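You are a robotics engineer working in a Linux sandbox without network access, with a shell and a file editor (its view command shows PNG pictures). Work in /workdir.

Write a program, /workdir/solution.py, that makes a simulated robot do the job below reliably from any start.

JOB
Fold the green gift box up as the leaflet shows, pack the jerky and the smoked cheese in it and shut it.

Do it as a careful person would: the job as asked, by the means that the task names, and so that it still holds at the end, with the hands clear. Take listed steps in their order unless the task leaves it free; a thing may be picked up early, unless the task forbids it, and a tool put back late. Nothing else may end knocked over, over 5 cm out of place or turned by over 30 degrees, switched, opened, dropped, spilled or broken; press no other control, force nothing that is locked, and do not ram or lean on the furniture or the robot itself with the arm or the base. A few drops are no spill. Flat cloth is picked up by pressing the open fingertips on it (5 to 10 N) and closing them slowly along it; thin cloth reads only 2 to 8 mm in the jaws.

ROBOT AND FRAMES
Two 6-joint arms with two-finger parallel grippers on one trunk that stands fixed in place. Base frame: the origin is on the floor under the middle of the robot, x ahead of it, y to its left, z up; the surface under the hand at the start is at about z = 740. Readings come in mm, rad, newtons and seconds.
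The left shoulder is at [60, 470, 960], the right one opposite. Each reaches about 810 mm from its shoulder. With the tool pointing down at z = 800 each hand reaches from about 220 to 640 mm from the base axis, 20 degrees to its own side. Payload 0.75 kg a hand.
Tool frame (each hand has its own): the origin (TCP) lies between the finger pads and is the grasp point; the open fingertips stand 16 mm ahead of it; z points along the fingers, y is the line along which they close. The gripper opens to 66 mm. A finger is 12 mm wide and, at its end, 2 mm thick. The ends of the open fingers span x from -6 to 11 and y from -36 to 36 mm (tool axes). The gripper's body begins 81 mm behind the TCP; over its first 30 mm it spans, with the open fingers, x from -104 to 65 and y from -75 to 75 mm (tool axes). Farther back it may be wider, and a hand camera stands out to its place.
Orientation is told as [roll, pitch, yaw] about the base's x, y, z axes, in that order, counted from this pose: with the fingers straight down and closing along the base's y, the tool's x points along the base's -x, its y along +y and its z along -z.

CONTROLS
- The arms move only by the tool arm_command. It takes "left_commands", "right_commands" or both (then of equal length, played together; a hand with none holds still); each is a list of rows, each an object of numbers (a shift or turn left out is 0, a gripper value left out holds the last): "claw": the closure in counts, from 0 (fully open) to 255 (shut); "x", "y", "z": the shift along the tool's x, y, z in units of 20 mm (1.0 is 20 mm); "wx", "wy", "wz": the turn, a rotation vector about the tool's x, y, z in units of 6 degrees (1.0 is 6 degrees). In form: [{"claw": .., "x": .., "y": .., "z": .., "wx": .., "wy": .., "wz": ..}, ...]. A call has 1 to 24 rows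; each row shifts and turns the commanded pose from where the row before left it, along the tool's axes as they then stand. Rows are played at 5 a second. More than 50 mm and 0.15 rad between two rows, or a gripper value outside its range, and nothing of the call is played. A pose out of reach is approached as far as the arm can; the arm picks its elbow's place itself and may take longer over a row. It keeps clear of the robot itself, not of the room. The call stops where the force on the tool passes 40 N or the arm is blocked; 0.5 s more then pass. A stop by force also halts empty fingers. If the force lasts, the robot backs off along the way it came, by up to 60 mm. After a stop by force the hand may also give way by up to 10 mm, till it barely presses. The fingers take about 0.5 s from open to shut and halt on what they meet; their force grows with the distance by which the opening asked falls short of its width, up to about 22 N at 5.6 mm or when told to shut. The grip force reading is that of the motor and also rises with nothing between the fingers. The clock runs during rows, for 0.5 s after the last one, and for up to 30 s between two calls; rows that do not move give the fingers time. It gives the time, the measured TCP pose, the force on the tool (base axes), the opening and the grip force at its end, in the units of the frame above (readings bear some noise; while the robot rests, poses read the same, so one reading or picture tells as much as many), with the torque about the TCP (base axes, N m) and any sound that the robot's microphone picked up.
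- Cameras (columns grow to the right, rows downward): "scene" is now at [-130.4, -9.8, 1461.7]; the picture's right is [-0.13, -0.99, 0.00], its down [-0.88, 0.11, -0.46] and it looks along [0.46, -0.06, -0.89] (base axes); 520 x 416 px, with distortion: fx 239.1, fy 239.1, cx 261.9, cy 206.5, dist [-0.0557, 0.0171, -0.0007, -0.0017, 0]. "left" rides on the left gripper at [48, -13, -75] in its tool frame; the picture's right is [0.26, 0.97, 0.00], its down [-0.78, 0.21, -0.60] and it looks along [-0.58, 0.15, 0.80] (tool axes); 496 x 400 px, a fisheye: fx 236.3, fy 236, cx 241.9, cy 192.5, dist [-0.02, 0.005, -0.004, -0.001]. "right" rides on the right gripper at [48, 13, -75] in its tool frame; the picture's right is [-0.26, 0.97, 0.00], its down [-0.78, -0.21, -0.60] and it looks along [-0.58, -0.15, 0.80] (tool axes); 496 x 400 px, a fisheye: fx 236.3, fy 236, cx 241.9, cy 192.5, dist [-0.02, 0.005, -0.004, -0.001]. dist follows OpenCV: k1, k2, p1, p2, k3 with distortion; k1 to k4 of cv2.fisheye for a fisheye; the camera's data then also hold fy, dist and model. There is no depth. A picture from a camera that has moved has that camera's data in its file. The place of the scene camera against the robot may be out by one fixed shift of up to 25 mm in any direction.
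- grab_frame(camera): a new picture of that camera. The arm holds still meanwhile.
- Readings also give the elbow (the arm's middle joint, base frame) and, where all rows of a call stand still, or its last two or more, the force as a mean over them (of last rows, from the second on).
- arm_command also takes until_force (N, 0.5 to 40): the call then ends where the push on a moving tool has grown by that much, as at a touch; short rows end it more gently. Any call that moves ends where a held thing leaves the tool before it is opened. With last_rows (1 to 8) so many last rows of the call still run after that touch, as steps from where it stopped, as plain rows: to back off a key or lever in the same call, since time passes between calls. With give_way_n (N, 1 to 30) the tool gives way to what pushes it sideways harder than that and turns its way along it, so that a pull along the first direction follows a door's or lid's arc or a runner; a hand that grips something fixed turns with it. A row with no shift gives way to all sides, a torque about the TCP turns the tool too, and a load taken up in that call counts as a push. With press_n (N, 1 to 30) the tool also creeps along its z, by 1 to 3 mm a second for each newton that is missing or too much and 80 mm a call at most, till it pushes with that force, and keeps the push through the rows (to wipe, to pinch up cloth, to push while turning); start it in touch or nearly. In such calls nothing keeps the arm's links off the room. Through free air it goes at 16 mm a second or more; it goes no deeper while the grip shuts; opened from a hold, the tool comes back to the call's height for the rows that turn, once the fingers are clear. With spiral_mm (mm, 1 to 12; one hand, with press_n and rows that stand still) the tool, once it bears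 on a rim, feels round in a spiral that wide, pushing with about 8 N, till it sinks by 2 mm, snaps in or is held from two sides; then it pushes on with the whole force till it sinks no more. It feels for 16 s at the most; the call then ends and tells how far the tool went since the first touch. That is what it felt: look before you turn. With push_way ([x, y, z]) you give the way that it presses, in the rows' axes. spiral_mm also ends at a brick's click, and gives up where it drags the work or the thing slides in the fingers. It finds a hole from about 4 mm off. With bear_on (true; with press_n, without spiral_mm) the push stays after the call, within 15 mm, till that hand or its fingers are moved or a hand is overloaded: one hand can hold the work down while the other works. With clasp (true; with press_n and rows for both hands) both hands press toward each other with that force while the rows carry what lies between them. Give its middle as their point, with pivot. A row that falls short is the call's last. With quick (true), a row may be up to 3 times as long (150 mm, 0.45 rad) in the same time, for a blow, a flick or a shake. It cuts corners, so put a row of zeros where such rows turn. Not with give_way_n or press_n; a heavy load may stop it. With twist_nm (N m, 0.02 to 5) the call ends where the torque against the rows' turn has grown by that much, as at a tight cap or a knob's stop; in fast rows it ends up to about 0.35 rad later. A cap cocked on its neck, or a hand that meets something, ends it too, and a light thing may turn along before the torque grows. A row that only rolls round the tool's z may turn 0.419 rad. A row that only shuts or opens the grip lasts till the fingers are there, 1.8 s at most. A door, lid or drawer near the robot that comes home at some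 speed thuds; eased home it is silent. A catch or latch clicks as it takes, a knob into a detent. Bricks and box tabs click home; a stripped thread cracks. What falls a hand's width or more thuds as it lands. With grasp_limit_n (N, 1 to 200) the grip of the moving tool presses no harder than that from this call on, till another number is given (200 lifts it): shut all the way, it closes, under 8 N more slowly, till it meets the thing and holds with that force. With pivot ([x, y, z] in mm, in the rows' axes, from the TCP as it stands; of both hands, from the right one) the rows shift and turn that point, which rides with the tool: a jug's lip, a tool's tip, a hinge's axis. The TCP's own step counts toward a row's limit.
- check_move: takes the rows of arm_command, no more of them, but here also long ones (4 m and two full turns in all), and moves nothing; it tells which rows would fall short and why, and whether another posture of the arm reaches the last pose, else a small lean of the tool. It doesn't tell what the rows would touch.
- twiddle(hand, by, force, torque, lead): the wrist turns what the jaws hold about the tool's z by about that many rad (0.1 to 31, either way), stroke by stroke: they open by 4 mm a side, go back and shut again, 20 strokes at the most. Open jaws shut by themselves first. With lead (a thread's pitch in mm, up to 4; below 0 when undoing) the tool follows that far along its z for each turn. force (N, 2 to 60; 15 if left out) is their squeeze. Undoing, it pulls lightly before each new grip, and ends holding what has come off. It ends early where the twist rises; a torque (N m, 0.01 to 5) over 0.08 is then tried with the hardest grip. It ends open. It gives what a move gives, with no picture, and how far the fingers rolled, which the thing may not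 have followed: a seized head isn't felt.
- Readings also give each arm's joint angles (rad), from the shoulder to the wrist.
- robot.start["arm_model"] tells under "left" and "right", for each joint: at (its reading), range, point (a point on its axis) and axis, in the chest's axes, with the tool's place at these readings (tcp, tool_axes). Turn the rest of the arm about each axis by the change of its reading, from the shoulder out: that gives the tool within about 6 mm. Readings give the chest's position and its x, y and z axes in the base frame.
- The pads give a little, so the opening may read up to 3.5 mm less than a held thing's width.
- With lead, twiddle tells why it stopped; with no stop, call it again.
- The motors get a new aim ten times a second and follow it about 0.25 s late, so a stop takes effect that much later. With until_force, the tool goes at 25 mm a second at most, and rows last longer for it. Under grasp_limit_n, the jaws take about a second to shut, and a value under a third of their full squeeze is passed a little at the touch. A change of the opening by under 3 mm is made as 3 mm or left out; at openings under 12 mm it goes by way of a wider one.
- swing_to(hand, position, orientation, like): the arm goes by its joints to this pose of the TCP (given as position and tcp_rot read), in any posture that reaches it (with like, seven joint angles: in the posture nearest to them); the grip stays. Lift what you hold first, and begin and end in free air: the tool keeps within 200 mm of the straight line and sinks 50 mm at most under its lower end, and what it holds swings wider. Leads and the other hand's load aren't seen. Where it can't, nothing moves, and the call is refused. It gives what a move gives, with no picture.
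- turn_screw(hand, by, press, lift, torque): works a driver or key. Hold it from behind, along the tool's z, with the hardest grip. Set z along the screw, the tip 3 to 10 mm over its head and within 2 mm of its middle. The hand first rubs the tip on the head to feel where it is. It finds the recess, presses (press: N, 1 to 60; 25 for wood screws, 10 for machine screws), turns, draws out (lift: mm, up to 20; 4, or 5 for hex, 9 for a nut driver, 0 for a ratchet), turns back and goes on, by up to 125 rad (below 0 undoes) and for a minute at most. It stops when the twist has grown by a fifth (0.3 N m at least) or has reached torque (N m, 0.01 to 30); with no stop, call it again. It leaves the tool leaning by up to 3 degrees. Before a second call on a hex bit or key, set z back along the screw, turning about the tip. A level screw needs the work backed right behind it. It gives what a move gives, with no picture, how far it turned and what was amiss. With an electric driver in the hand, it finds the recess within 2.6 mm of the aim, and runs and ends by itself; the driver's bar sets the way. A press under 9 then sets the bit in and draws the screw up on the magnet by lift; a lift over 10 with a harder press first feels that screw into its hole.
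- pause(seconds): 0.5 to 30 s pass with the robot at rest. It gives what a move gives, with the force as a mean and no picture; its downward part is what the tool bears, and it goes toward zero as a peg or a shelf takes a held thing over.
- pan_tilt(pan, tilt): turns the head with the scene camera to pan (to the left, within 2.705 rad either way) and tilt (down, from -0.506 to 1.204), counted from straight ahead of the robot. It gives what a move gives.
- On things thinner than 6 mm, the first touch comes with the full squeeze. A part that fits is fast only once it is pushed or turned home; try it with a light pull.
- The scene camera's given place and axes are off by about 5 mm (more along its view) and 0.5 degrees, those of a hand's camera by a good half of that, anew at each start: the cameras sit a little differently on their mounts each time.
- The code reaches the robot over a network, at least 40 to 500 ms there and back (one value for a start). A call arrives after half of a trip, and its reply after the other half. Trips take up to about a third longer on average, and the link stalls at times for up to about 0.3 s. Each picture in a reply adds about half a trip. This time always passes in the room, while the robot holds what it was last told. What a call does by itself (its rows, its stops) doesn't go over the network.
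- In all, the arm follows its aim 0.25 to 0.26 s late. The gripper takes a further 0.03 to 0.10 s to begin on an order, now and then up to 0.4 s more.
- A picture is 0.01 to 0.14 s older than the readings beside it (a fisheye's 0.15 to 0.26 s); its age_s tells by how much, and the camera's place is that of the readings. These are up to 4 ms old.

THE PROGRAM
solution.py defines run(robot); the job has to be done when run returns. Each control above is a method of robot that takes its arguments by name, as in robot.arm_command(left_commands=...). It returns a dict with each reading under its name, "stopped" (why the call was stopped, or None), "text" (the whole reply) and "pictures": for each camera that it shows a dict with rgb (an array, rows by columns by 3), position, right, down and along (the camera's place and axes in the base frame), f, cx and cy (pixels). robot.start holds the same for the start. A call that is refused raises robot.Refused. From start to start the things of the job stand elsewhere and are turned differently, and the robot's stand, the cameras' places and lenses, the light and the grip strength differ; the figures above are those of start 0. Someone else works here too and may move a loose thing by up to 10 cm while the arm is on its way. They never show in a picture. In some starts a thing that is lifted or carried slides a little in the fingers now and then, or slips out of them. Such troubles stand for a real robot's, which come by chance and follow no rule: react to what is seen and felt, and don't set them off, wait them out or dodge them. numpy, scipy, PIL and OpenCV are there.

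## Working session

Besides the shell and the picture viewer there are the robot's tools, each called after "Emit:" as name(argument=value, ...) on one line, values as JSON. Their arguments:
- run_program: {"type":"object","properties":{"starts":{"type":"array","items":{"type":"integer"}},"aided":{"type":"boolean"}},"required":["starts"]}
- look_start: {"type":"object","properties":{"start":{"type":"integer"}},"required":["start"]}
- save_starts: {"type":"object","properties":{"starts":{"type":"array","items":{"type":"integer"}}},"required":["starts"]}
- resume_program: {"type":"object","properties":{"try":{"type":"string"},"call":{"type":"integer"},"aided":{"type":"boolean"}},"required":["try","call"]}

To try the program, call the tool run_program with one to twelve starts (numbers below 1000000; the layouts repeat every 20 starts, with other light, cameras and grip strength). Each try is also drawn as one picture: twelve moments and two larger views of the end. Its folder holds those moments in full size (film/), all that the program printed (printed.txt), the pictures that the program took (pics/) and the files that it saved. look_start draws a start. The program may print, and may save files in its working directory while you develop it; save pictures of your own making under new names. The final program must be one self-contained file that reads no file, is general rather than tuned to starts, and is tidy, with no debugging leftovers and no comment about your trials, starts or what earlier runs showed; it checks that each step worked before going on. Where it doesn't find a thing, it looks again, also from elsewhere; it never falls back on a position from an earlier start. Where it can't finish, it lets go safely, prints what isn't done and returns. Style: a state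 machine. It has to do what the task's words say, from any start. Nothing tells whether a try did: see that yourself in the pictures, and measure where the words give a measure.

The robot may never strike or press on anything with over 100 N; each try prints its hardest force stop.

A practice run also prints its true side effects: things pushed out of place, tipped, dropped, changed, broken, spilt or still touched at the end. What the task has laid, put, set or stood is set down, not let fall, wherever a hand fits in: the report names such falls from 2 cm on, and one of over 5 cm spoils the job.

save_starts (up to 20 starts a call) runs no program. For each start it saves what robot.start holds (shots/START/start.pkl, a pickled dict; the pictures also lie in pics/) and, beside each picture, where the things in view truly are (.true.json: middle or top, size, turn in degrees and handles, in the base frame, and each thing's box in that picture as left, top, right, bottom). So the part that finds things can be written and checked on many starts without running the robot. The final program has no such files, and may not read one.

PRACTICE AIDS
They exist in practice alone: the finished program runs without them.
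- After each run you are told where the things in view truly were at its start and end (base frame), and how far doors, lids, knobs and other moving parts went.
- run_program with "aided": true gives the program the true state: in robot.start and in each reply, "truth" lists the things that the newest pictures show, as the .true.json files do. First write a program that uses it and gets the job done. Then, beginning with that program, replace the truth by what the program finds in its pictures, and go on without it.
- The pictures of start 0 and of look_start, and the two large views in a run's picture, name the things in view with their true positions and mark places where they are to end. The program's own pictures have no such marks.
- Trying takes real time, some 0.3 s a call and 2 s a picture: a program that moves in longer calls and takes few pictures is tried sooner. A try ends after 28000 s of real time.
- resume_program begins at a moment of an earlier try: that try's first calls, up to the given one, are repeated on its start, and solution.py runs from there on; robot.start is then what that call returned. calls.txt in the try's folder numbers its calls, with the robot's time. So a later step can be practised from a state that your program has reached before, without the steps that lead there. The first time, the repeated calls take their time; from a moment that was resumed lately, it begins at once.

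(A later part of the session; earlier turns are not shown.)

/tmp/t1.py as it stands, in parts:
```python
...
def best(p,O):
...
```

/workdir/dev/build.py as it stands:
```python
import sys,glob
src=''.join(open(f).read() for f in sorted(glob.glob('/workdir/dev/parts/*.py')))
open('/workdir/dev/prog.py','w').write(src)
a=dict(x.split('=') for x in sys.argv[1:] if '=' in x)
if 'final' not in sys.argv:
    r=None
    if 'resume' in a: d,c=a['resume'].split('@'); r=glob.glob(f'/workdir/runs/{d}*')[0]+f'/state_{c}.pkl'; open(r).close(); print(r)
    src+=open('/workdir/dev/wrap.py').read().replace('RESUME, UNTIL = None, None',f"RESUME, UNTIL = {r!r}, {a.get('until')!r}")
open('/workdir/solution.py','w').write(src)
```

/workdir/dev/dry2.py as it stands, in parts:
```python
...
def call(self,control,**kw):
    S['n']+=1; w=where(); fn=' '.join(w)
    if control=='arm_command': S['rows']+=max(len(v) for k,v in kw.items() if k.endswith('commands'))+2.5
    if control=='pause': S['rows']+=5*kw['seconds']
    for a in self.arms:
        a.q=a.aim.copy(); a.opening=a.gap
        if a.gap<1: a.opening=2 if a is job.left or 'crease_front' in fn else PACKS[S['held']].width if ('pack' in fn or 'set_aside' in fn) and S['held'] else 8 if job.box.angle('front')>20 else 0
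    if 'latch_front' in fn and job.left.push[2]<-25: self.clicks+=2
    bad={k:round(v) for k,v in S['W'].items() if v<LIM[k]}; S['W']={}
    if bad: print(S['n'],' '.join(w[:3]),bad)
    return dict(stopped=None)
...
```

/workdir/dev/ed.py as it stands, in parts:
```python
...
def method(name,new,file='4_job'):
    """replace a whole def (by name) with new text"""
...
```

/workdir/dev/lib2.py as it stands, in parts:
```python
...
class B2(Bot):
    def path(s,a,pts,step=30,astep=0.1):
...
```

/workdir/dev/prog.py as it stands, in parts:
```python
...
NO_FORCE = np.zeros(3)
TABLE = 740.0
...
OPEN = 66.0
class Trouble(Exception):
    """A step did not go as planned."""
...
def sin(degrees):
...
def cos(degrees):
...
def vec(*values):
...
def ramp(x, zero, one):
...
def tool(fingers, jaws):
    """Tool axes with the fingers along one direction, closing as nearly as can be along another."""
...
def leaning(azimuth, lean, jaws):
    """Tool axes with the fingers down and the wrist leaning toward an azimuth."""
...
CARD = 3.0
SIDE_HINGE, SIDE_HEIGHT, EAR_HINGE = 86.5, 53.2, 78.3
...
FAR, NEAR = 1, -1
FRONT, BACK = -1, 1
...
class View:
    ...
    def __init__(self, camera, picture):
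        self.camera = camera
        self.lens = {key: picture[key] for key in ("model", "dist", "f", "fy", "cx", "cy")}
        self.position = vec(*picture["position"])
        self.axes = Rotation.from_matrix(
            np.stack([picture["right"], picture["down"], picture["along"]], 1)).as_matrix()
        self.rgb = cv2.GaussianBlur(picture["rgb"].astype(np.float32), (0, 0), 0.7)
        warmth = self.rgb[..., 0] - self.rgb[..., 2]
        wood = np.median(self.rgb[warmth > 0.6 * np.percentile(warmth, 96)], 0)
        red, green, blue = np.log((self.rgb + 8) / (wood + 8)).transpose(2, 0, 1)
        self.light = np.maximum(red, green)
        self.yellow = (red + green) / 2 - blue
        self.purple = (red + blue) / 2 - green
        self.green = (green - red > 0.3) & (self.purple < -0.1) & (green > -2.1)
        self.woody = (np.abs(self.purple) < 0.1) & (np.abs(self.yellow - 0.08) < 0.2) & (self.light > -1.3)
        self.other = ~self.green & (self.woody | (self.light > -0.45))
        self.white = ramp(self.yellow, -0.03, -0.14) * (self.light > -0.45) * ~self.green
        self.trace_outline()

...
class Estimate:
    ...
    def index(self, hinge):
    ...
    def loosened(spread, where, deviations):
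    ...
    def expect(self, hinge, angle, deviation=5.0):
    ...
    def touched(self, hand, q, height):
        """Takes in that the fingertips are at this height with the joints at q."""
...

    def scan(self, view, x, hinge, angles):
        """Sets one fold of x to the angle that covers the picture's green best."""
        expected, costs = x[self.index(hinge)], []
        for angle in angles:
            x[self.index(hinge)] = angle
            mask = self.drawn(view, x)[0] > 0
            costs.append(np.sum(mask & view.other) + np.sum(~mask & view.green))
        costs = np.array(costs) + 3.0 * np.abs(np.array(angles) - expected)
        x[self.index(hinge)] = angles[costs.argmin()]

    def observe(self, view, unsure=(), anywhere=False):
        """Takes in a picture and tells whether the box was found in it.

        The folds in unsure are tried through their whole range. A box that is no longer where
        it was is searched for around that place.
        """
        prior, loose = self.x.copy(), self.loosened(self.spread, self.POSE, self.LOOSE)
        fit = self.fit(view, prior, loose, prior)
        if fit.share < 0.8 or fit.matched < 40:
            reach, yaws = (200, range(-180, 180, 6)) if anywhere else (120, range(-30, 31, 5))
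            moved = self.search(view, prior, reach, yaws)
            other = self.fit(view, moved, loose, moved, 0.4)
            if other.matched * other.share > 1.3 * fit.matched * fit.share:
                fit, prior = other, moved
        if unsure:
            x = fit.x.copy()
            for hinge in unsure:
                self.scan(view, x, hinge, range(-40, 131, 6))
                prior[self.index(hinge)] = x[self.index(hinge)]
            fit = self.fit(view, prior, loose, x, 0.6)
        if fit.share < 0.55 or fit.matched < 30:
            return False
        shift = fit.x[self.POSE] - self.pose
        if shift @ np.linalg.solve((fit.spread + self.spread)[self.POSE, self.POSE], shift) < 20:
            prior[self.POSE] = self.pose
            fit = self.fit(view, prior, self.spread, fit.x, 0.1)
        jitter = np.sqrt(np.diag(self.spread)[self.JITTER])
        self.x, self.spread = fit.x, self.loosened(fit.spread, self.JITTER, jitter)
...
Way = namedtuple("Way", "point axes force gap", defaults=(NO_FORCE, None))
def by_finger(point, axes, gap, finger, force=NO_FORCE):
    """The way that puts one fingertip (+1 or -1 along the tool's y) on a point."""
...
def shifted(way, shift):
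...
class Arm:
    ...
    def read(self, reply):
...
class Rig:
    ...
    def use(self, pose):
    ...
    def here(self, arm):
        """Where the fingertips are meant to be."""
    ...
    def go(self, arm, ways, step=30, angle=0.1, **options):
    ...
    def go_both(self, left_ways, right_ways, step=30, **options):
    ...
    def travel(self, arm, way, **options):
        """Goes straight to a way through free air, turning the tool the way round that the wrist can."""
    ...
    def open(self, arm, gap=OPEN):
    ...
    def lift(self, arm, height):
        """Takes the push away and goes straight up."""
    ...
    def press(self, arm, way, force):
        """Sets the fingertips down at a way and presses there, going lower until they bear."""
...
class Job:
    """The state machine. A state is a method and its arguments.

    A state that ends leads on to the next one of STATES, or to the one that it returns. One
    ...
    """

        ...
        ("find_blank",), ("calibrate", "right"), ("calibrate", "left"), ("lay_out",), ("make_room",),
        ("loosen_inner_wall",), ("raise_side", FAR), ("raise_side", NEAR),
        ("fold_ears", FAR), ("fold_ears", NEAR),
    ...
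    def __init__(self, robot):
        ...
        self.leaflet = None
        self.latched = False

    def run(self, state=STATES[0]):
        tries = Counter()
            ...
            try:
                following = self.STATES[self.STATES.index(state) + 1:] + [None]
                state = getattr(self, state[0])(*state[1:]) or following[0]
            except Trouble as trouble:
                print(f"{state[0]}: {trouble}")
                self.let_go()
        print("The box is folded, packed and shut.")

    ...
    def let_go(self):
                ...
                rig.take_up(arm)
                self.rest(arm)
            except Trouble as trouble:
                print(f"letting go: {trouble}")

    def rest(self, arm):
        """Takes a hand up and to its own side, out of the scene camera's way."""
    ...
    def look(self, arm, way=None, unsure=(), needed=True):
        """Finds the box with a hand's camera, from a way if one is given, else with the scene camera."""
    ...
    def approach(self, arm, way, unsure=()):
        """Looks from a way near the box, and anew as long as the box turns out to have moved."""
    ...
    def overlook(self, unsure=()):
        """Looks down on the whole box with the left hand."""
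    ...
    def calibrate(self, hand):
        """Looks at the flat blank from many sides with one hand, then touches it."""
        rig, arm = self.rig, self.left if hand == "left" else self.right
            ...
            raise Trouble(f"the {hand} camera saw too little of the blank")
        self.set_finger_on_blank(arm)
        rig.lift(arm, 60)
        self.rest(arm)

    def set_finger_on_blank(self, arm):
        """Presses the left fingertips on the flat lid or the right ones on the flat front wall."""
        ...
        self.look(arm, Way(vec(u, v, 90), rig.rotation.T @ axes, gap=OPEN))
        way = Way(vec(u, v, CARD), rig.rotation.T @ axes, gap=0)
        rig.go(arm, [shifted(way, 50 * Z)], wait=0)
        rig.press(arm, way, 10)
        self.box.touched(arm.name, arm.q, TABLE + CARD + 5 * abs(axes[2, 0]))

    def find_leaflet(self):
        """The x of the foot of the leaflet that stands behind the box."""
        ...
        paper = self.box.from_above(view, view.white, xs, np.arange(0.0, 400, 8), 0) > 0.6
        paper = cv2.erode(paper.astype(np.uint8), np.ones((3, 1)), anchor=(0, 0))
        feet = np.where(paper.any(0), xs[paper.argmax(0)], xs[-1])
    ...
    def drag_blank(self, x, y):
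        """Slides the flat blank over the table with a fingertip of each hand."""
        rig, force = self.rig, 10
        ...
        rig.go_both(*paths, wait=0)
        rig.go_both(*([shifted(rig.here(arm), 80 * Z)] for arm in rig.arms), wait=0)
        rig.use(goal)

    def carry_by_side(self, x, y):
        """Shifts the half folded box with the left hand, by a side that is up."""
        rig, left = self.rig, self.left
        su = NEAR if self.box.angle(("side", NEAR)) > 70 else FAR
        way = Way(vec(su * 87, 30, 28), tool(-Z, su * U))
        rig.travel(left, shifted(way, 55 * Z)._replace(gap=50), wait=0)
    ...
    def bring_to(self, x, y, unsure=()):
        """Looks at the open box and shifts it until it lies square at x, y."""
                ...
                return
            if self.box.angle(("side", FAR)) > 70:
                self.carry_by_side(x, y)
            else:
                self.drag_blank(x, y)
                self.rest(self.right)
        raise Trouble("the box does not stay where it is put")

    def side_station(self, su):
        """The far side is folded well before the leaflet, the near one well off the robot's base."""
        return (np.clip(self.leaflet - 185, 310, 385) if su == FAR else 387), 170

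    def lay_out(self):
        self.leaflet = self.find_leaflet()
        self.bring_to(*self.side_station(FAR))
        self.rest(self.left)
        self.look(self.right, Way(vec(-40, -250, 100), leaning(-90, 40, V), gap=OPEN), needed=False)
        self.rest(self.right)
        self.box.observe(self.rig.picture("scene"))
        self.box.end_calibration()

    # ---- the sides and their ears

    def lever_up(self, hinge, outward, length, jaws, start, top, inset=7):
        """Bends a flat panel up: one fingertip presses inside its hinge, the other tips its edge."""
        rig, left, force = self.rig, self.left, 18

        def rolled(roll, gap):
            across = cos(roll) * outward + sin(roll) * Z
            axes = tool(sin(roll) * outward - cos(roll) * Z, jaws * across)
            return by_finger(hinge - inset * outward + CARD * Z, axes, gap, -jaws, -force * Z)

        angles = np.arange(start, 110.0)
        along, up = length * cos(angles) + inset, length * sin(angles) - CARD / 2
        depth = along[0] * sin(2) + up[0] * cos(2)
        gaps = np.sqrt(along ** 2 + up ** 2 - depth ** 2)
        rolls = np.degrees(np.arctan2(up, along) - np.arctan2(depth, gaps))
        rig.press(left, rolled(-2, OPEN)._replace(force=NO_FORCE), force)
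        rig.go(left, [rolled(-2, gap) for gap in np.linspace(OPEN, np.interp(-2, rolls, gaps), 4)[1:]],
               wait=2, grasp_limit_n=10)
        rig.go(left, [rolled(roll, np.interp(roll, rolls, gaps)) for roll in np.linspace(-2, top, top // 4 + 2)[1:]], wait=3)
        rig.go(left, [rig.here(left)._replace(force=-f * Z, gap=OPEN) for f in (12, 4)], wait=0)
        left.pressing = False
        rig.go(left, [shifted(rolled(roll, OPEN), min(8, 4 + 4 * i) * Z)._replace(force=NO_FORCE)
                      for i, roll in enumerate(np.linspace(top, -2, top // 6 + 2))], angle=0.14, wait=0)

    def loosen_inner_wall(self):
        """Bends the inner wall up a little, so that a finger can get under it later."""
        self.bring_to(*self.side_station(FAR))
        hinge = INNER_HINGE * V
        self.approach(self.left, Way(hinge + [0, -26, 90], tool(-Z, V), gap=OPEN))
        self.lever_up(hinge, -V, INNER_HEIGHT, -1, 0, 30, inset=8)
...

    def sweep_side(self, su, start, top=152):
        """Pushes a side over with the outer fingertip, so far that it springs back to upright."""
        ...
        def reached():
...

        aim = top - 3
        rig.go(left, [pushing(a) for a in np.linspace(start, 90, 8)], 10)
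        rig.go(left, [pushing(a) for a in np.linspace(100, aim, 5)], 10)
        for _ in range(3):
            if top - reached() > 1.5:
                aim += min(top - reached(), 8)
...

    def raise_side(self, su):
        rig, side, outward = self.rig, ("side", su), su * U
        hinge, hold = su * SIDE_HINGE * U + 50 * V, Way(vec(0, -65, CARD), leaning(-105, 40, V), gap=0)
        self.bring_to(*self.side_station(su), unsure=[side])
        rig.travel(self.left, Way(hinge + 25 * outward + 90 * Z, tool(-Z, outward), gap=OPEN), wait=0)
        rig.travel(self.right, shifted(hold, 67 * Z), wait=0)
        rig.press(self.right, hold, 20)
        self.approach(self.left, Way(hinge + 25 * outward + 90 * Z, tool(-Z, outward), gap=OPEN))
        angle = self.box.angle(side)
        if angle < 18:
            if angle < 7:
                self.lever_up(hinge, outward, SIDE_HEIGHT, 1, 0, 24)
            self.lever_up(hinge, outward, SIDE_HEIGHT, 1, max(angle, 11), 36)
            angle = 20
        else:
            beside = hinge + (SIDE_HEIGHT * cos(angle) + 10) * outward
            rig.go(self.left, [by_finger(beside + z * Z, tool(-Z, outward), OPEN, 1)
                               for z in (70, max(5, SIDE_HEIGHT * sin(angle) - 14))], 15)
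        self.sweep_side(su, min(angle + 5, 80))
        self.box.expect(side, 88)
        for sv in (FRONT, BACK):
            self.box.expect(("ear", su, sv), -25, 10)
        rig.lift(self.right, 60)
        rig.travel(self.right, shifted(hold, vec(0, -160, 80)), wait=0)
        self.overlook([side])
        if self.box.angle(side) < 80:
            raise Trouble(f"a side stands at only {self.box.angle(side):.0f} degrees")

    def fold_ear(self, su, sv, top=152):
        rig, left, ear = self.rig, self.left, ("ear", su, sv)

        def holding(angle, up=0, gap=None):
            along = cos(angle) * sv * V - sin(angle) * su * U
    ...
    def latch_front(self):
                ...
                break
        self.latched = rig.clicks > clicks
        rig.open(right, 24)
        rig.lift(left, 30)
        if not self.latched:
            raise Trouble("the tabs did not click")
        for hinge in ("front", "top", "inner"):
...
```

View /workdir/v.png

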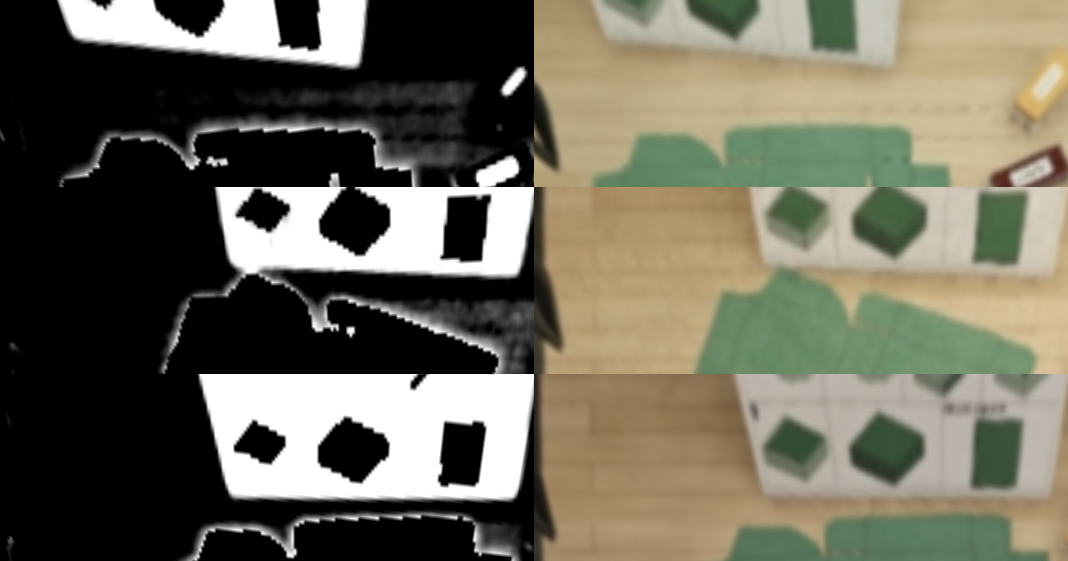

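```bash
cd /workdir && python3 - <<'E'
import sys; sys.path.insert(0,'dev'); from ed import *
rep("""        self.white = ramp(self.yellow, -0.03, -0.14) * (self.light > -0.45) * ~self.green
""","""        near_green = cv2.dilate(self.green.astype(np.uint8), np.ones((5, 5))) > 0
        self.white = ramp(self.yellow, -0.03, -0.14) * (self.light > -0.45) * ~near_green
""")
rep("np.ones((3, 1)), anchor=(0, 0))","np.ones((5, 1)), anchor=(0, 0))")
rep("""    def scan(self, view, x, hinge, angles):
        \"\"\"Sets one fold of x to the angle that covers the picture's green best.\"\"\"
        expected, costs = x[self.index(hinge)], []
""","""    def scan(self, view, x, hinge):
        \"\"\"Sets one fold of x to the angle that covers the picture's green best.\"\"\"
        expected, costs = x[self.index(hinge)], []
        angles = np.arange(-42 if "flap" in hinge or "ear" in hinge else 0, 131, 6)
""")
rep("""        costs = np.array(costs) + 3.0 * np.abs(np.array(angles) - expected)
        x[self.index(hinge)] = angles[costs.argmin()]""","""        x[self.index(hinge)] = angles[np.argmin(costs + 3.0 * np.abs(angles - expected))]""")
rep("""        prior, loose = self.x.copy(), self.loosened(self.spread, self.POSE, self.LOOSE)
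""","""        for hinge in unsure:
            self.expect(hinge, self.angle(hinge))
        prior, loose = self.x.copy(), self.loosened(self.spread, self.POSE, self.LOOSE)
""")
rep("self.scan(view, x, hinge, range(-40, 131, 6))","self.scan(view, x, hinge)")
rep('''        """Looks at the flat blank from many sides with one hand, then touches it."""''','''        """Looks at the flat blank from many sides with one hand."""''')
rep("""        self.set_finger_on_blank(arm)
        rig.lift(arm, 60)
        self.rest(arm)
""","""        self.rest(arm)
""")
rep("""        way = Way(vec(u, v, CARD), rig.rotation.T @ axes, gap=0)
        rig.go(arm, [shifted(way, 50 * Z)], wait=0)
        rig.press(arm, way, 10)
        self.box.touched(arm.name, arm.q, TABLE + CARD + 5 * abs(axes[2, 0]))
""","""        height = CARD + max(6 * axes[2, 0], -11 * axes[2, 0])
        way = Way(vec(u, v, height), rig.rotation.T @ axes, gap=0)
        rig.go(arm, [shifted(way, 50 * Z)], wait=0)
        rig.press(arm, way, 10)
        self.box.touched(arm.name, arm.q, TABLE + height)
""")
rep('''        """Slides the flat blank over the table with a fingertip of each hand."""''','''        """Slides the blank over the table with a fingertip of each hand."""''')
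rep("""        rig.go_both(*([shifted(rig.here(arm), 80 * Z)] for arm in rig.arms), wait=0)
        rig.use(goal)
""","""        rig.go_both(*([shifted(rig.here(arm), 110 * Z)] for arm in rig.arms), wait=0)
        self.rest(self.right)
""")
rep("""by a side that is up.\"\"\"
        rig, left = self.rig, self.left
        su = NEAR if self.box.angle(("side", NEAR)) > 70 else FAR
        way = Way(vec(su * 87, 30, 28), tool(-Z, su * U))""","""by its near side.\"\"\"
        rig, left = self.rig, self.left
        way = Way(vec(-SIDE_HINGE, 30, 28), tool(-Z, -U))""")
rep("""            if self.box.angle(("side", FAR)) > 70:
                self.carry_by_side(x, y)
            else:
                self.drag_blank(x, y)
                self.rest(self.right)
""","""            if ("raise_side", NEAR) in self.done:
                self.carry_by_side(x, y)
            else:
                self.drag_blank(x, y)
""")
rep("""        self.latched = False

""","""        self.done = set()

""")
rep("""                following = self.STATES[self.STATES.index(state) + 1:] + [None]
                state = getattr(self, state[0])(*state[1:]) or following[0]
""","""                following = self.STATES[self.STATES.index(state) + 1:] + [None]
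                detour = getattr(self, state[0])(*state[1:])
                self.done.add(state)
                state = detour or following[0]
""")
rep("""        self.latched = rig.clicks > clicks
        rig.open(right, 24)
        rig.lift(left, 30)
        if not self.latched:
""","""        rig.open(right, 24)
        rig.lift(left, 30)
        if rig.clicks == clicks:
""")
rep("else 387), 170","else 389), 170")
rep("""        self.leaflet = self.find_leaflet()
        self.bring_to(*self.side_station(FAR))
        self.rest(self.left)
        self.look(self.right, Way(vec(-40, -250, 100), leaning(-90, 40, V), gap=OPEN), needed=False)
        self.rest(self.right)
""","""        self.leaflet = self.find_leaflet()
        self.drag_blank(*self.side_station(FAR))
        self.overlook()
        self.look(self.left, Way(vec(0, -167, 90), tool(-Z, V)), needed=False)
        self.look(self.left, Way(vec(100, 50, 90), tool(-Z, U)), needed=False)
        self.rest(self.left)
        self.look(self.right, Way(vec(-40, -250, 100), leaning(-90, 40, V), gap=OPEN), needed=False)
        self.rest(self.right)
""")
method('lever_up','''
    def lever_up(self, hinge, outward, length, jaws, start, top, inset=7):
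        """Bends a flat panel up: one fingertip presses inside its hinge, the other tips its edge."""
        rig, left, force = self.rig, self.left, 18

        def rolled(roll, gap, shut=False):
            across = cos(roll) * outward + sin(roll) * Z
            axes = tool(sin(roll) * outward - cos(roll) * Z, jaws * across)
            way = by_finger(hinge - inset * outward + CARD * Z, axes, gap, -jaws, -force * Z)
            return way._replace(gap=0) if shut else way

        angles = np.arange(start, 110.0)
        along, up = length * cos(angles) + inset, length * sin(angles) - CARD / 2
        depth = along[0] * sin(2) + up[0] * cos(2)
        gaps = np.sqrt(along ** 2 + up ** 2 - depth ** 2)
        rolls = np.degrees(np.arctan2(up, along) - np.arctan2(depth, gaps))
        rig.press(left, rolled(-2, OPEN)._replace(force=NO_FORCE), force)
        rig.go(left, [rolled(-2, gap, True) for gap in np.linspace(OPEN, np.interp(-2, rolls, gaps), 4)[1:]],
               wait=2, grasp_limit_n=10)
        if not 45 < left.opening < 64:
            raise Trouble("the fingers have not caught the card's edge")
        rig.go(left, [rolled(roll, np.interp(roll, rolls, gaps), True)
                      for roll in np.linspace(-2, top, top // 4 + 2)[1:]], wait=3)
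        rig.go(left, [rig.here(left)._replace(force=-f * Z, gap=OPEN) for f in (12, 4)], wait=0)
        left.pressing = False
        rig.go(left, [shifted(rolled(roll, OPEN), min(8, 4 + 4 * i) * Z)._replace(force=NO_FORCE)
                      for i, roll in enumerate(np.linspace(top, -2, top // 6 + 2))], angle=0.14, wait=0)
''')
rep("def sweep_side(self, su, start, top=152):","def sweep_side(self, su, start, top=150):")
rep("""        aim = top - 3
""","""        aim = top - 1
""")
rep("if top - reached() > 1.5:","if top - reached() > 2.5:")
method('raise_side','''
    def raise_side(self, su):
        rig, left, side, outward = self.rig, self.left, ("side", su), su * U
        hinge, axes = su * SIDE_HINGE * U + 50 * V, tool(-Z, outward)
        hold, above = Way(vec(0, -65, CARD), leaning(-105, 40, V), gap=0), Way(hinge - 10 * outward + 95 * Z, axes, gap=OPEN)
        self.bring_to(*self.side_station(su))
        rig.travel(left, above, wait=0)
        rig.travel(self.right, shifted(hold, 67 * Z), wait=0)
        rig.press(self.right, hold, 20)
        self.approach(left, above, [side])
        angle = self.box.angle(side)
        self.box.expect(side, angle, 20)
        if angle < 16:
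            rig.go(left, [shifted(above, 35 * outward - 40 * Z)], wait=0)
            if angle < 7:
                self.lever_up(hinge, outward, SIDE_HEIGHT, 1, 0, 24)
            self.lever_up(hinge, outward, SIDE_HEIGHT, 1, max(angle, 11), 36)
            angle = 20
        else:
            beside = hinge + (SIDE_HEIGHT * cos(angle) + 10) * outward
            rig.go(left, [by_finger(beside + z * Z, axes, OPEN, 1)
                          for z in (70, max(5, SIDE_HEIGHT * sin(angle) - 14))], 15)
        self.sweep_side(su, min(angle + 5, 80))
        self.box.expect(side, 88)
        for sv in (FRONT, BACK):
            self.box.expect(("ear", su, sv), -25, 10)
        self.look(left, shifted(above, -20 * outward), [side])
        rig.lift(self.right, 60)
        rig.travel(self.right, shifted(hold, vec(0, -160, 80)), wait=0)
        if self.box.angle(side) < 82:
            raise Trouble(f"a side stands at only {self.box.angle(side):.0f} degrees")
''')
E
python3 dev/build.py until=crease_front && python3 dev/dry2.py 3 480 | head -30
```

```text
   put smoked cheese [ 438. -240.  173.] -> [ 435. -265.  173.]
   put jerky [ 313. -262.  -88.] -> [ 315. -295.  -88.]
loosen_inner_wall: the fingers have not caught the card's edge
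loosen_inner_wall: the fingers have not caught the card's edge
loosen_inner_wall: the fingers have not caught the card's edge
loosen_inner_wall: the fingers have not caught the card's edge
Not done: loosen_inner_wall, raise_side 1, raise_side -1, fold_ears 1, fold_ears -1, crease_front, roll_front, latch_front, raise_back, fold_wing -1, fold_wing 1, fold_flap, pack smoked cheese, pack jerky, shut_lid, press_lid
calls 166 seconds 234.4 pictures 36
```

```bash
cd /workdir && python3 - <<'E'
s=open('dev/dry2.py').read()
s=s.replace("if a.gap<1: a.opening=2 if","if a.gap<1: a.opening=55 if 'lever_up' in fn else 2 if")
open('dev/dry2.py','w').write(s)
E
python3 dev/dry2.py 3 480 | head -30
```

```text
   put smoked cheese [ 438. -240.  173.] -> [ 435. -265.  173.]
   put jerky [ 313. -262.  -88.] -> [ 315. -295.  -88.]
208 carry_by_side:1035 bring_to:1054 fold_ears:1197 {'plate': 27}
215 fold_ears:1200 {'plate': 25}
216 fold_ears:1200 {'plate': 25}
217 fold_ears:1200 {'plate': 25}
220 fold_ear:1182 fold_ears:1203 {'leaflet': -2}
221 fold_ear:1183 fold_ears:1203 {'leaflet': -2}
222 fold_ear:1185 fold_ears:1203 {'hands': 12}
229 fold_ear:1182 fold_ears:1203 {'leaflet': -2}
230 fold_ear:1183 fold_ears:1203 {'leaflet': -2}
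237 fold_ears:1205 {'plate': 25}
238 fold_ears:1205 {'plate': 28}
243 fold_ears:1200 {'leaflet': 0}
244 fold_ears:1200 {'leaflet': -5}
245 fold_ears:1200 {'leaflet': -5}
247 fold_ear:1182 fold_ears:1203 {'plate': 18}
256 fold_ear:1182 fold_ears:1203 {'plate': 18}
264 fold_ears:1205 {'leaflet': -5}
265 fold_ears:1205 {'leaflet': 3}
271 carry_by_side:1028 bring_to:1054 crease_front:1222 {'plate': 27}
275 carry_by_side:1035 bring_to:1054 crease_front:1222 {'plate': 27}
301 roll_front:1266 {'leaflet': 4}
303 roll_front:1270 {'limit': 1}
307 carry_by_front:1043 roll_front:1277 {'limit': 1}
309 latch_front:1287 {'leaflet': 2}
310 latch_front:1288 {'leaflet': 2}
316 latch_front:1295 {'leaflet': 0}
317 latch_front:1295 {'leaflet': 0}
318 latch_front:1295 {'leaflet': -1}
```

Emit:
run_program(starts=[3,9,10], aided=true)

```text
start 3: the program ran to its end; ended at 645 s after 361 calls; force stops 0; side effects: none; picture: runs/050_start3/film.png
truly, at the start (base frame, mm): green gift box middle [334.0, 18.0, 741.0], turned -8.0 degrees; jerky middle [313.0, -262.0, 750.0], turned -88.0 degrees; green gift box inside top [334.0, 19.0, 743.0], turned -8.0 degrees; smoked cheese middle [438.0, -240.0, 751.0], turned 173.0 degrees; breaker points middle [333.0, -513.0, 748.0], turned -90.0 degrees; condenser middle [408.0, -513.0, 748.0], turned -90.0 degrees; green gift box left side middle [222.0, 33.0, 741.0], turned to -0.0 degrees (shut 90.0, open 0.0); green gift box front wall middle [320.0, -90.0, 741.0], turned to -0.0 degrees (shut 90.0, open 0.0); green gift box left front ear middle [208.0, -74.0, 741.0], turned to -0.0 degrees (shut 90.0, open 0.0); green gift box wall top middle [316.0, -119.0, 741.0], turned to -0.0 degrees (shut 90.0, open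 0.0); green gift box back wall middle [349.0, 125.0, 741.0], turned to -0.0 degrees (shut 90.0, open 0.0); green gift box left back ear middle [237.0, 139.0, 741.0], turned to 0.0 degrees (shut 90.0, open 0.0); green gift box right side middle [446.0, 3.0, 741.0], turned to -0.0 degrees (shut 90.0, open 0.0); green gift box inner wall middle [312.0, -148.0, 741.0], turned to -0.0 degrees (shut 90.0, open 0.0); green gift box right front ear middle [432.0, -104.0, 741.0], turned to -0.0 degrees (shut 90.0, open 0.0); green gift box right back ear middle [461.0, 109.0, 741.0], turned to 0.0 degrees (shut 90.0, open 0.0)
truly, at the end (base frame, mm): green gift box middle [330.0, 165.0, 742.0], turned -1.0 degrees; jerky middle [336.0, -301.0, 750.0], turned -98.0 degrees; green gift box inside top [330.0, 167.0, 743.0], turned -1.0 degrees; smoked cheese middle [455.0, -258.0, 751.0], turned 173.0 degrees; green gift box left back ear middle [273.0, 246.0, 770.0], turned to 86.6 degrees (shut 90.0, open 0.0); green gift box left side middle [242.0, 167.0, 768.0], turned to 86.3 degrees (shut 90.0, open 0.0); green gift box back wall middle [332.0, 273.0, 742.0], turned to 0.3 degrees (shut 90.0, open 0.0); green gift box right back ear middle [390.0, 245.0, 769.0], turned to 85.1 degrees (shut 90.0, open 0.0); green gift box inner wall middle [326.0, -2.0, 747.0], turned to 11.2 degrees (shut 90.0, open 0.0); green gift box wall top middle [327.0, 27.0, 742.0], turned to 1.2 degrees (shut 90.0, open 0.0); green gift box left front ear middle [269.0, 87.0, 771.0], turned to 87.3 degrees (shut 90.0, open 0.0); green gift box lid middle [335.0, 376.0, 742.0], turned to -0.0 degrees (shut 90.0, open 0.0); green gift box left lid wing middle [232.0, 382.0, 742.0], turned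 to 0.0 degrees (shut 90.0, open 0.0); green gift box right side middle [417.0, 163.0, 769.0], turned to 87.9 degrees (shut 90.0, open 0.0); green gift box front wall middle [328.0, 57.0, 742.0], turned to -1.1 degrees (shut 90.0, open 0.0); green gift box right front ear middle [387.0, 82.0, 770.0], turned to 83.5 degrees (shut 90.0, open 0.0)
truly, parts that move: green gift box left side turns from 90 (shut) to 0 (open) degrees: -0 at the start, -0 to 150.3 on the way, 86.3 at the end; green gift box front wall turns from 90 (shut) to 0 (open) degrees: -0 at the start, -5.9 to -0 on the way, -1.1 at the end; green gift box left front ear turns from 90 (shut) to 0 (open) degrees: -0 at the start, -42 to 152.6 on the way, 87.3 at the end; green gift box wall top turns from 90 (shut) to 0 (open) degrees: -0 at the start, -2.5 to 15.6 on the way, 1.2 at the end; green gift box back wall turns from 90 (shut) to 0 (open) degrees: -0 at the start, -1.5 to 0.9 on the way, 0.3 at the end; green gift box left back ear turns from 90 (shut) to 0 (open) degrees: 0 at the start, -41.9 to 151.4 on the way, 86.6 at the end; green gift box right side turns from 90 (shut) to 0 (open) degrees: -0 at the start, -0 to 154.8 on the way, 87.9 at the end; green gift box inner wall turns from 90 (shut) to 0 (open) degrees: -0 at the start, -0 to 39.8 on the way, 11.2 at the end
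@ 119 make_room: the jerky is not between the fingers
@ 259 raise_side: a side stands at only 82 degrees
enough

start 9: the program ran to its end; ended at 642 s after 348 calls; force stops 1, the hardest at 47 N; side effects: none; picture: runs/050_start9/film.png
truly, at the start (base frame, mm): green gift box middle [357.0, 15.0, 741.0], turned -20.0 degrees; jerky middle [308.0, -310.0, 750.0], turned -88.0 degrees; green gift box inside top [358.0, 17.0, 743.0], turned -20.0 degrees; smoked cheese middle [414.0, -237.0, 751.0], turned -37.0 degrees; green gift box back wall middle [394.0, 117.0, 741.0], turned to -0.0 degrees (shut 90.0, open 0.0); green gift box left side middle [251.0, 53.0, 741.0], turned to -0.0 degrees (shut 90.0, open 0.0); green gift box front wall middle [321.0, -87.0, 741.0], turned to -0.0 degrees (shut 90.0, open 0.0); green gift box right side middle [464.0, -23.0, 741.0], turned to -0.0 degrees (shut 90.0, open 0.0); green gift box left back ear middle [288.0, 155.0, 741.0], turned to 0.0 degrees (shut 90.0, open 0.0); green gift box wall top middle [311.0, -115.0, 741.0], turned to -0.0 degrees (shut 90.0, open 0.0); green gift box left front ear middle [215.0, -48.0, 741.0], turned to -0.0 degrees (shut 90.0, open 0.0); green gift box right back ear middle [500.0, 78.0, 741.0], turned to 0.0 degrees (shut 90.0, open 0.0); green gift box right front ear middle [427.0, -124.0, 741.0], turned to -0.0 degrees (shut 90.0, open 0.0); green gift box inner wall middle [301.0, -143.0, 741.0], turned to -0.0 degrees (shut 90.0, open 0.0); green gift box lid middle [429.0, 214.0, 741.0], turned to 0.0 degrees (shut 90.0, open 0.0); gift box leaflet middle [654.0, 34.0, 873.0], turned -93.0 degrees
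truly, at the end (base frame, mm): green gift box middle [364.0, 170.0, 742.0], turned 1.0 degrees; jerky middle [308.0, -310.0, 750.0], turned -88.0 degrees; green gift box inside top [364.0, 172.0, 743.0], turned 1.0 degrees; smoked cheese middle [432.0, -295.0, 751.0], turned -36.0 degrees; green gift box left back ear middle [303.0, 249.0, 771.0], turned to 86.5 degrees (shut 90.0, open 0.0); green gift box back wall middle [362.0, 278.0, 742.0], turned to 0.3 degrees (shut 90.0, open 0.0); green gift box left side middle [275.0, 169.0, 768.0], turned to 84.7 degrees (shut 90.0, open 0.0); green gift box right back ear middle [421.0, 252.0, 769.0], turned to 84.6 degrees (shut 90.0, open 0.0); green gift box inner wall middle [366.0, 3.0, 746.0], turned to 7.1 degrees (shut 90.0, open 0.0); green gift box lid middle [361.0, 381.0, 742.0], turned to -0.0 degrees (shut 90.0, open 0.0); green gift box left lid wing middle [259.0, 383.0, 742.0], turned to 0.0 degrees (shut 90.0, open 0.0); green gift box right side middle [451.0, 171.0, 769.0], turned to 87.4 degrees (shut 90.0, open 0.0); green gift box wall top middle [365.0, 32.0, 742.0], turned to 3.6 degrees (shut 90.0, open 0.0); green gift box left front ear middle [305.0, 88.0, 771.0], turned to 83.4 degrees (shut 90.0, open 0.0); green gift box front wall middle [365.0, 62.0, 742.0], turned to -1.1 degrees (shut 90.0, open 0.0); green gift box right front ear middle [423.0, 90.0, 770.0], turned to 84.4 degrees (shut 90.0, open 0.0)
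truly, parts that move: green gift box back wall turns from 90 (shut) to 0 (open) degrees: -0 at the start, -1.6 to 1.2 on the way, 0.3 at the end; green gift box left side turns from 90 (shut) to 0 (open) degrees: -0 at the start, -0 to 148.7 on the way, 84.7 at the end; green gift box front wall turns from 90 (shut) to 0 (open) degrees: -0 at the start, -4.7 to 0.1 on the way, -1.1 at the end; green gift box right side turns from 90 (shut) to 0 (open) degrees: -0 at the start, -0 to 157.4 on the way, 87.4 at the end; green gift box left back ear turns from 90 (shut) to 0 (open) degrees: 0 at the start, -35.4 to 151 on the way, 86.5 at the end; green gift box wall top turns from 90 (shut) to 0 (open) degrees: -0 at the start, -0.4 to 19.4 on the way, 3.6 at the end; green gift box left front ear turns from 90 (shut) to 0 (open) degrees: -0 at the start, -35.5 to 144.2 on the way, 83.4 at the end; green gift box right back ear turns from 90 (shut) to 0 (open) degrees: 0 at the start, -66.1 to 146.7 on the way, 84.6 at the end
@ 167 raise_side: a side stands at only 81 degrees
@ 243 raise_side: the move was stopped: stopped in row 3 (left hand): the force on the tool passed its limit at 47 N (the readings are from after the stop); the commanded pose is now the measured one
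enough

start 10: the program ran to its end; ended at 542 s after 299 calls; force stops 1, the hardest at 46 N; side effects: none; picture: runs/050_start10/film.png
truly, at the start (base frame, mm): green gift box middle [362.0, 168.0, 741.0], turned -1.0 degrees; jerky middle [419.0, -137.0, 750.0], turned 114.0 degrees; green gift box inside top [362.0, 170.0, 743.0], turned -1.0 degrees; smoked cheese middle [544.0, -160.0, 751.0], turned -41.0 degrees; green gift box back wall middle [363.0, 276.0, 741.0], turned to -0.0 degrees (shut 90.0, open 0.0); green gift box left back ear middle [250.0, 277.0, 741.0], turned to 0.0 degrees (shut 90.0, open 0.0); green gift box left side middle [249.0, 169.0, 741.0], turned to -0.0 degrees (shut 90.0, open 0.0); green gift box right back ear middle [476.0, 274.0, 741.0], turned to 0.0 degrees (shut 90.0, open 0.0); distributor shaft middle [552.0, -825.0, 793.0], turned -90.0 degrees; green gift box right side middle [475.0, 167.0, 741.0], turned to -0.0 degrees (shut 90.0, open 0.0); green gift box lid middle [364.0, 379.0, 741.0], turned to 0.0 degrees (shut 90.0, open 0.0); green gift box front wall middle [361.0, 60.0, 741.0], turned to -0.0 degrees (shut 90.0, open 0.0); green gift box left lid wing middle [262.0, 384.0, 741.0], turned to 0.0 degrees (shut 90.0, open 0.0); breaker plate middle [459.0, -510.0, 749.0], turned -90.0 degrees; green gift box right lid wing middle [467.0, 381.0, 741.0], turned to 0.0 degrees (shut 90.0, open 0.0); green gift box left front ear middle [248.0, 62.0, 741.0], turned to -0.0 degrees (shut 90.0, open 0.0)
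truly, at the end (base frame, mm): green gift box middle [365.0, 175.0, 742.0], turned 1.0 degrees; jerky middle [458.0, -252.0, 750.0], turned 68.0 degrees; green gift box inside top [365.0, 176.0, 743.0], turned 1.0 degrees; smoked cheese middle [544.0, -160.0, 751.0], turned -41.0 degrees; green gift box left back ear middle [306.0, 254.0, 769.0], turned to 85.7 degrees (shut 90.0, open 0.0); green gift box back wall middle [363.0, 283.0, 742.0], turned to 0.3 degrees (shut 90.0, open 0.0); green gift box left side middle [278.0, 173.0, 769.0], turned to 88.4 degrees (shut 90.0, open 0.0); green gift box right back ear middle [423.0, 257.0, 770.0], turned to 83.1 degrees (shut 90.0, open 0.0); green gift box inner wall middle [367.0, 7.0, 747.0], turned to 10.3 degrees (shut 90.0, open 0.0); green gift box lid middle [362.0, 386.0, 742.0], turned to -0.0 degrees (shut 90.0, open 0.0); green gift box left lid wing middle [259.0, 388.0, 742.0], turned to 0.1 degrees (shut 90.0, open 0.0); green gift box right side middle [453.0, 176.0, 769.0], turned to 86.7 degrees (shut 90.0, open 0.0); green gift box left front ear middle [308.0, 92.0, 770.0], turned to 83.0 degrees (shut 90.0, open 0.0); green gift box wall top middle [367.0, 36.0, 742.0], turned to 1.4 degrees (shut 90.0, open 0.0); green gift box front wall middle [366.0, 66.0, 742.0], turned to -1.1 degrees (shut 90.0, open 0.0); green gift box right front ear middle [425.0, 93.0, 770.0], turned to 82.3 degrees (shut 90.0, open 0.0)
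truly, parts that move: green gift box back wall turns from 90 (shut) to 0 (open) degrees: -0 at the start, -1.7 to 0.4 on the way, 0.3 at the end; green gift box left back ear turns from 90 (shut) to 0 (open) degrees: 0 at the start, -57.5 to 148.7 on the way, 85.7 at the end; green gift box left side turns from 90 (shut) to 0 (open) degrees: -0 at the start, -0 to 154.6 on the way, 88.4 at the end; green gift box right back ear turns from 90 (shut) to 0 (open) degrees: 0 at the start, -59.4 to 144.2 on the way, 83.1 at the end; green gift box right side turns from 90 (shut) to 0 (open) degrees: -0 at the start, -0 to 155.6 on the way, 86.7 at the end; green gift box lid turns from 90 (shut) to 0 (open) degrees: 0 at the start, -0.6 to 0.4 on the way, -0 at the end; green gift box front wall turns from 90 (shut) to 0 (open) degrees: -0 at the start, -5.3 to 0.1 on the way, -1.1 at the end; green gift box left lid wing turns from 90 (shut) to 0 (open) degrees: 0 at the start, 0 to 0.1 on the way, 0.1 at the end
@ 193 raise_side: the move was stopped: stopped in row 3 (left hand): the force on the tool passed its limit at 46 N (the readings are from after the stop); the commanded pose is now the measured one
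enough
```

```bash
cd /workdir; awk '/=== make_room/,/=== loosen/' runs/050_start3/log.txt | cut -c1-170 | head -42; echo; awk '/=== raise_side \(-1/,/=== fold_ears/' runs/050_start10/log.txt | cut -c1-170 | sed -n '12,60p'
```

```text
=== make_room () call 92 t=163
 93 rest:904 r[310 -321 201] e[0 -1 1] F[0 1 -4] o66 box[319 157 2 -2 0]
 94 PACK scene smoked cheese 0.67 [ 450. -238.  171.] err[12.  2.] -2
 95 rest:904 r[310 -320 201] e[0 0 1] F[1 0 -3] o66 box[319 157 2 -2 0]
 97 close_look:1478 r[389 -274 75] e[-1 0 -0] F[-6 -3 2] o66 box[319 157 2 -2 0]
 99 PACK right smoked cheese 0.76 [ 446. -236.  174.] err[8. 4.] 1
100 pick:1495 r[445 -238 66] e[-1 -2 -1] F[-8 -5 1] o66 box[319 157 2 -2 0]
101 pick:1496 r[444 -237 6] e[-2 -1 -1] F[0 0 3] o66 box[319 157 2 -2 0]
102 pick:1497 r[444 -237 6] e[-2 -1 -1] F[2 0 5] o44 box[319 157 2 -2 0]
103 pick:1499 r[444 -237 36] e[-2 -1 -3] F[0 1 -7] o44 box[319 157 2 -2 0]
104 set_aside:1540 r[465 -254 38] e[0 -4 -1] F[-8 -5 2] o44 box[319 157 2 -2 0]
105 put:1507 r[465 -254 25] e[0 -4 -1] F[1 0 1] o44 box[319 157 2 -2 0]
106 put:1508 r[461 -256 5] e[-4 -6 -2] F[-6 -2 7] o44 box[319 157 2 -2 0]
107 put:1509 r[462 -255 4] e[-3 -5 -4] F[-5 -2 2] o53 box[319 157 2 -2 0]
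108 put:1510 r[466 -253 91] e[1 -3 -2] F[0 -1 -5] o53 box[319 157 2 -2 0]
109 rest:903 r[466 -254 108] e[1 -4 -2] F[1 0 -5] o53 box[319 157 2 -2 0]
110 rest:904 r[310 -320 198] e[0 0 -2] F[6 4 -0] o66 box[319 157 2 -2 0]
111 PACK scene jerky 0.80 [ 320. -260.   93.] err[7. 2.] 1
112 rest:904 r[309 -320 198] e[-1 0 -2] F[6 3 1] o66 box[319 157 2 -2 0]
114 close_look:1478 r[265 -305 75] e[-1 -1 0] F[2 0 4] o66 box[319 157 2 -2 0]
116 PACK right jerky 0.79 [ 322. -256.   93.] err[9. 6.] 1
117 pick:1495 r[321 -256 66] e[-1 0 -1] F[-5 -3 1] o66 box[319 157 2 -2 0]
118 pick:1496 r[321 -257 7] e[-1 -1 -0] F[1 1 4] o66 box[319 157 2 -2 0]
119 pick:1497 r[319 -258 5] e[-3 -2 -2] F[-1 -2 3] o0 box[319 157 2 -2 0]
!!! TROUBLE the jerky is not between the fingers
120 let_go:889 l[287 421 219] e[-3 1 -2] F[1 0 -0] o66 box[319 157 2 -2 0]
121 let_go:893 box[319 157 2 -2 0]
122 rest:904 l[289 420 220] e[-1 0 -0] F[0 -2 3] o66 box[319 157 2 -2 0]
123 let_go:889 r[10 -418 5] e[-3 -2 -2] F[0 -1 2] o24 box[-1 -4 2 0 0]
124 let_go:892 r[12 -417 67] e[-1 -1 -0] F[0 0 -5] o24 box[-1 -4 2 0 0]
125 let_go:893 box[-1 -4 2 0 0]
126 rest:903 r[315 -262 109] e[0 -1 -1] F[1 0 -5] o24 box[319 157 2 -2 0]
127 rest:904 r[310 -320 199] e[0 0 -1] F[0 1 -5] o66 box[319 157 2 -2 0]
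=== make_room () call 127 t=215
128 rest:904 r[310 -320 200] e[0 0 -0] F[1 1 -5] o66 box[319 157 2 -2 0]
129 PACK scene smoked cheese 0.66 [ 468. -258.  171.] err[13.  0.] -2
130 rest:904 r[310 -320 200] e[0 0 0] F[2 1 -4] o66 box[319 157 2 -2 0]
131 PACK scene jerky 0.77 [ 348. -180.   84.] err[6. 2.] 2
132 rest:904 r[310 -320 201] e[0 0 1] F[2 0 -4] o66 box[319 157 2 -2 0]
134 close_look:1478 r[298 -230 74] e[-1 -1 -1] F[-3 -4 2] o66 box[319 157 2 -2 0]
136 PACK right jerky 0.81 [ 350. -176.   84.] err[8. 6.] 2
137 pick:1495 r[349 -176 66] e[-1 0 -1] F[-4 -6 2] o66 box[319 157 2 -2 0]

181 raise_side:1154 l[-110 49 54] e[1 -1 -1] F[2 -1 3] o66 box[-1 1 1 -1 0]
182 lever_up:1092 l[-111 50 13] e[1 0 -2] F[1 0 2] o66 box[-1 1 1 -1 0]
183 lever_up:1092 l[-112 51 2] e[1 1 0] F[-1 2 12] o65 box[-1 1 1 -1 0]
184 lever_up:1092 l[-112 50 2] e[1 0 0] F[-2 2 22] o66 box[-1 1 1 -1 0]
185 lever_up:1093 l[-109 50 2] e[1 0 0] F[-2 2 20] o60 box[-1 1 1 -1 0]
186 lever_up:1097 l[-106 50 15] e[1 0 0] F[-9 8 30] o58 box[-1 1 1 -1 0] Ls=29
187 lever_up:1099 l[-108 50 17] e[-2 0 2] F[-6 3 17] o64 box[-1 1 1 -1 0] Ls=9
188 lever_up:1101 l[-114 51 7] e[-1 1 -3] F[4 -5 -5] o66 box[-1 1 1 -1 0]
189 lever_up:1092 l[-113 51 2] e[0 1 0] F[-3 4 11] o66 box[-1 1 1 -1 0]
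190 lever_up:1092 l[-113 51 2] e[0 1 0] F[-3 3 23] o66 box[-1 1 1 -1 0]
191 lever_up:1093 l[-109 51 2] e[0 1 0] F[-1 1 24] o58 box[-1 0 1 -1 0]
192 lever_up:1097 l[-102 51 20] e[0 1 1] F[-13 11 36] o55 box[-1 0 1 -1 0] Ls=51
193 lever_up:1099 l[-105 51 23] e[-3 1 4] F[0 -1 -2] o60 box[0 0 1 -1 0] Ls=22 stops so far: 1, the hardest at 46 N stopped in row 3 (left hand): the force on the tool pa
!!! TROUBLE the move was stopped: stopped in row 3 (left hand): the force on the tool passed its limit at 46 N (the readings are from after the stop); the commanded pose 
194 let_go:889 l[-106 51 24] e[-1 0 1] F[1 -1 -3] o66 box[0 0 1 -1 0] stops so far: 1, the hardest at 46 N
195 let_go:892 l[-67 48 75] e[3 -3 3] F[0 0 -5] o66 box[0 0 1 -1 0] stops so far: 1, the hardest at 46 N
196 let_go:893 box[0 0 1 -1 0] stops so far: 1, the hardest at 46 N
197 rest:903 l[310 230 109] e[0 0 -1] F[0 -1 -5] o66 box[383 183 2 2 0] stops so far: 1, the hardest at 46 N
198 rest:904 l[291 408 213] e[-1 -1 -1] F[6 -2 1] o66 box[383 184 2 2 0] stops so far: 1, the hardest at 46 N
199 rest:904 l[290 420 219] e[0 0 -1] F[6 -3 1] o66 box[383 184 2 2 0] stops so far: 1, the hardest at 46 N
200 let_go:889 r[-3 -59 15] e[0 6 8] F[8 13 -6] o24 box[1 -3 2 -1 0] stops so far: 1, the hardest at 46 N
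201 let_go:892 r[-10 -98 66] e[2 4 13] F[7 10 -6] o24 box[1 -3 2 -1 0] stops so far: 1, the hardest at 46 N
202 let_go:893 box[1 -3 2 -1 0] stops so far: 1, the hardest at 46 N
203 rest:903 r[374 79 110] e[0 -1 0] F[1 0 -6] o24 box[384 180 2 2 0] stops so far: 1, the hardest at 46 N
204 rest:904 r[312 -320 198] e[2 0 -2] F[5 4 -0] o66 box[384 180 2 2 0] stops so far: 1, the hardest at 46 N
=== raise_side (-1,) call 204 t=344
205 look:911 l[-49 90 148] e[1 0 -2] F[-6 5 -1] o66 box[1 -3 2 -1 0] stops so far: 1, the hardest at 46 N
207 LOOK left True n232 s0.89 0.4s pose[383.5 179.2   2.4] err[-0.5 -0.8  0.4] I=21~1/16? Ls=-7~2/22
208 raise_side:1147 l[-72 60 104] e[-1 2 -2] F[3 1 3] o66 box[1 1 2 0 0] stops so far: 1, the hardest at 46 N
209 raise_side:1147 l[-78 53 92] e[-1 3 -3] F[-1 2 2] o66 box[1 1 2 0 0] stops so far: 1, the hardest at 46 N
210 raise_side:1148 r[1 -67 69] e[1 -2 -1] F[-7 -10 4] o21 box[1 1 2 0 0] stops so far: 1, the hardest at 46 N
211 raise_side:1149 r[0 -66 14] e[0 -1 -3] F[-7 -9 5] o1 box[1 1 2 0 0] stops so far: 1, the hardest at 46 N
212 raise_side:1149 r[3 -62 8] e[3 3 5] F[-7 -9 9] o1 box[2 4 1 0 0] stops so far: 1, the hardest at 46 N
213 raise_side:1149 r[2 -65 6] e[2 0 3] F[0 1 20] o0 box[2 3 1 0 0] stops so far: 1, the hardest at 46 N
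214 look:911 l[-78 53 92] e[-2 3 -3] F[-1 2 2] o66 box[2 3 1 0 0] stops so far: 1, the hardest at 46 N
216 LOOK left True n174 s0.97 0.6s pose[385.3 180.7   2.7] err[ 0.3 -1.3  0.7] I=21~1/16 Ls=19~2/22
217 raise_side:1161 l[-114 50 5] e[0 0 0] F[0 -1 3] o66 box[0 1 1 -1 0] stops so far: 1, the hardest at 46 N
218 sweep_side:1132 l[-54 49 39] e[1 -1 -1] F[-10 5 3] o66 box[1 0 1 -1 0] Ls=89 stops so far: 1, the hardest at 46 N
219 sweep_side:1133 l[-22 49 25] e[-2 -1 1] F[-15 6 19] o66 box[1 0 1 -2 0] Ls=144 LFe=-19 LBe=-19 stops so far: 1, the hardest at 46 N
220 sweep_side:1137 l[-20 49 22] e[-2 -1 1] F[-12 3 19] o66 box[1 0 1 -2 0] Ls=149 LFe=-33 LBe=-33 stops so far: 1, the hardest at 46 N
222 sweep_side:1140 l[-70 52 65] e[-1 2 -3] F[6 -5 -5] o66 box[1 0 1 -2 0] Ls=88 LFe=-28 LBe=-28 stops so far: 1, the hardest at 46 N
223 look:911 l[-57 50 93] e[0 0 -2] F[-1 -1 -5] o66 box[1 0 1 -2 0] stops so far: 1, the hardest at 46 N
225 LOOK left True n180 s0.95 0.7s pose[385.9 179.9   2.4] err[-0.1 -1.1  1.4] I=21~1/16 Ls=87~1/88
226 raise_side:1168 r[1 -64 8] e[3 2 5] F[2 1 2] o1 box[1 2 1 -1 0] stops so far: 1, the hardest at 46 N
227 raise_side:1168 r[-2 -67 62] e[0 -2 -1] F[9 9 -5] o1 box[1 1 2 -1 0] stops so far: 1, the hardest at 46 N
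228 raise_side:1169 r[-1 -226 80] e[-1 -1 -3] F[7 7 -4] o1 box[1 1 2 -1 0] stops so far: 1, the hardest at 46 N
=== fold_ears (1,) call 228 t=386
```

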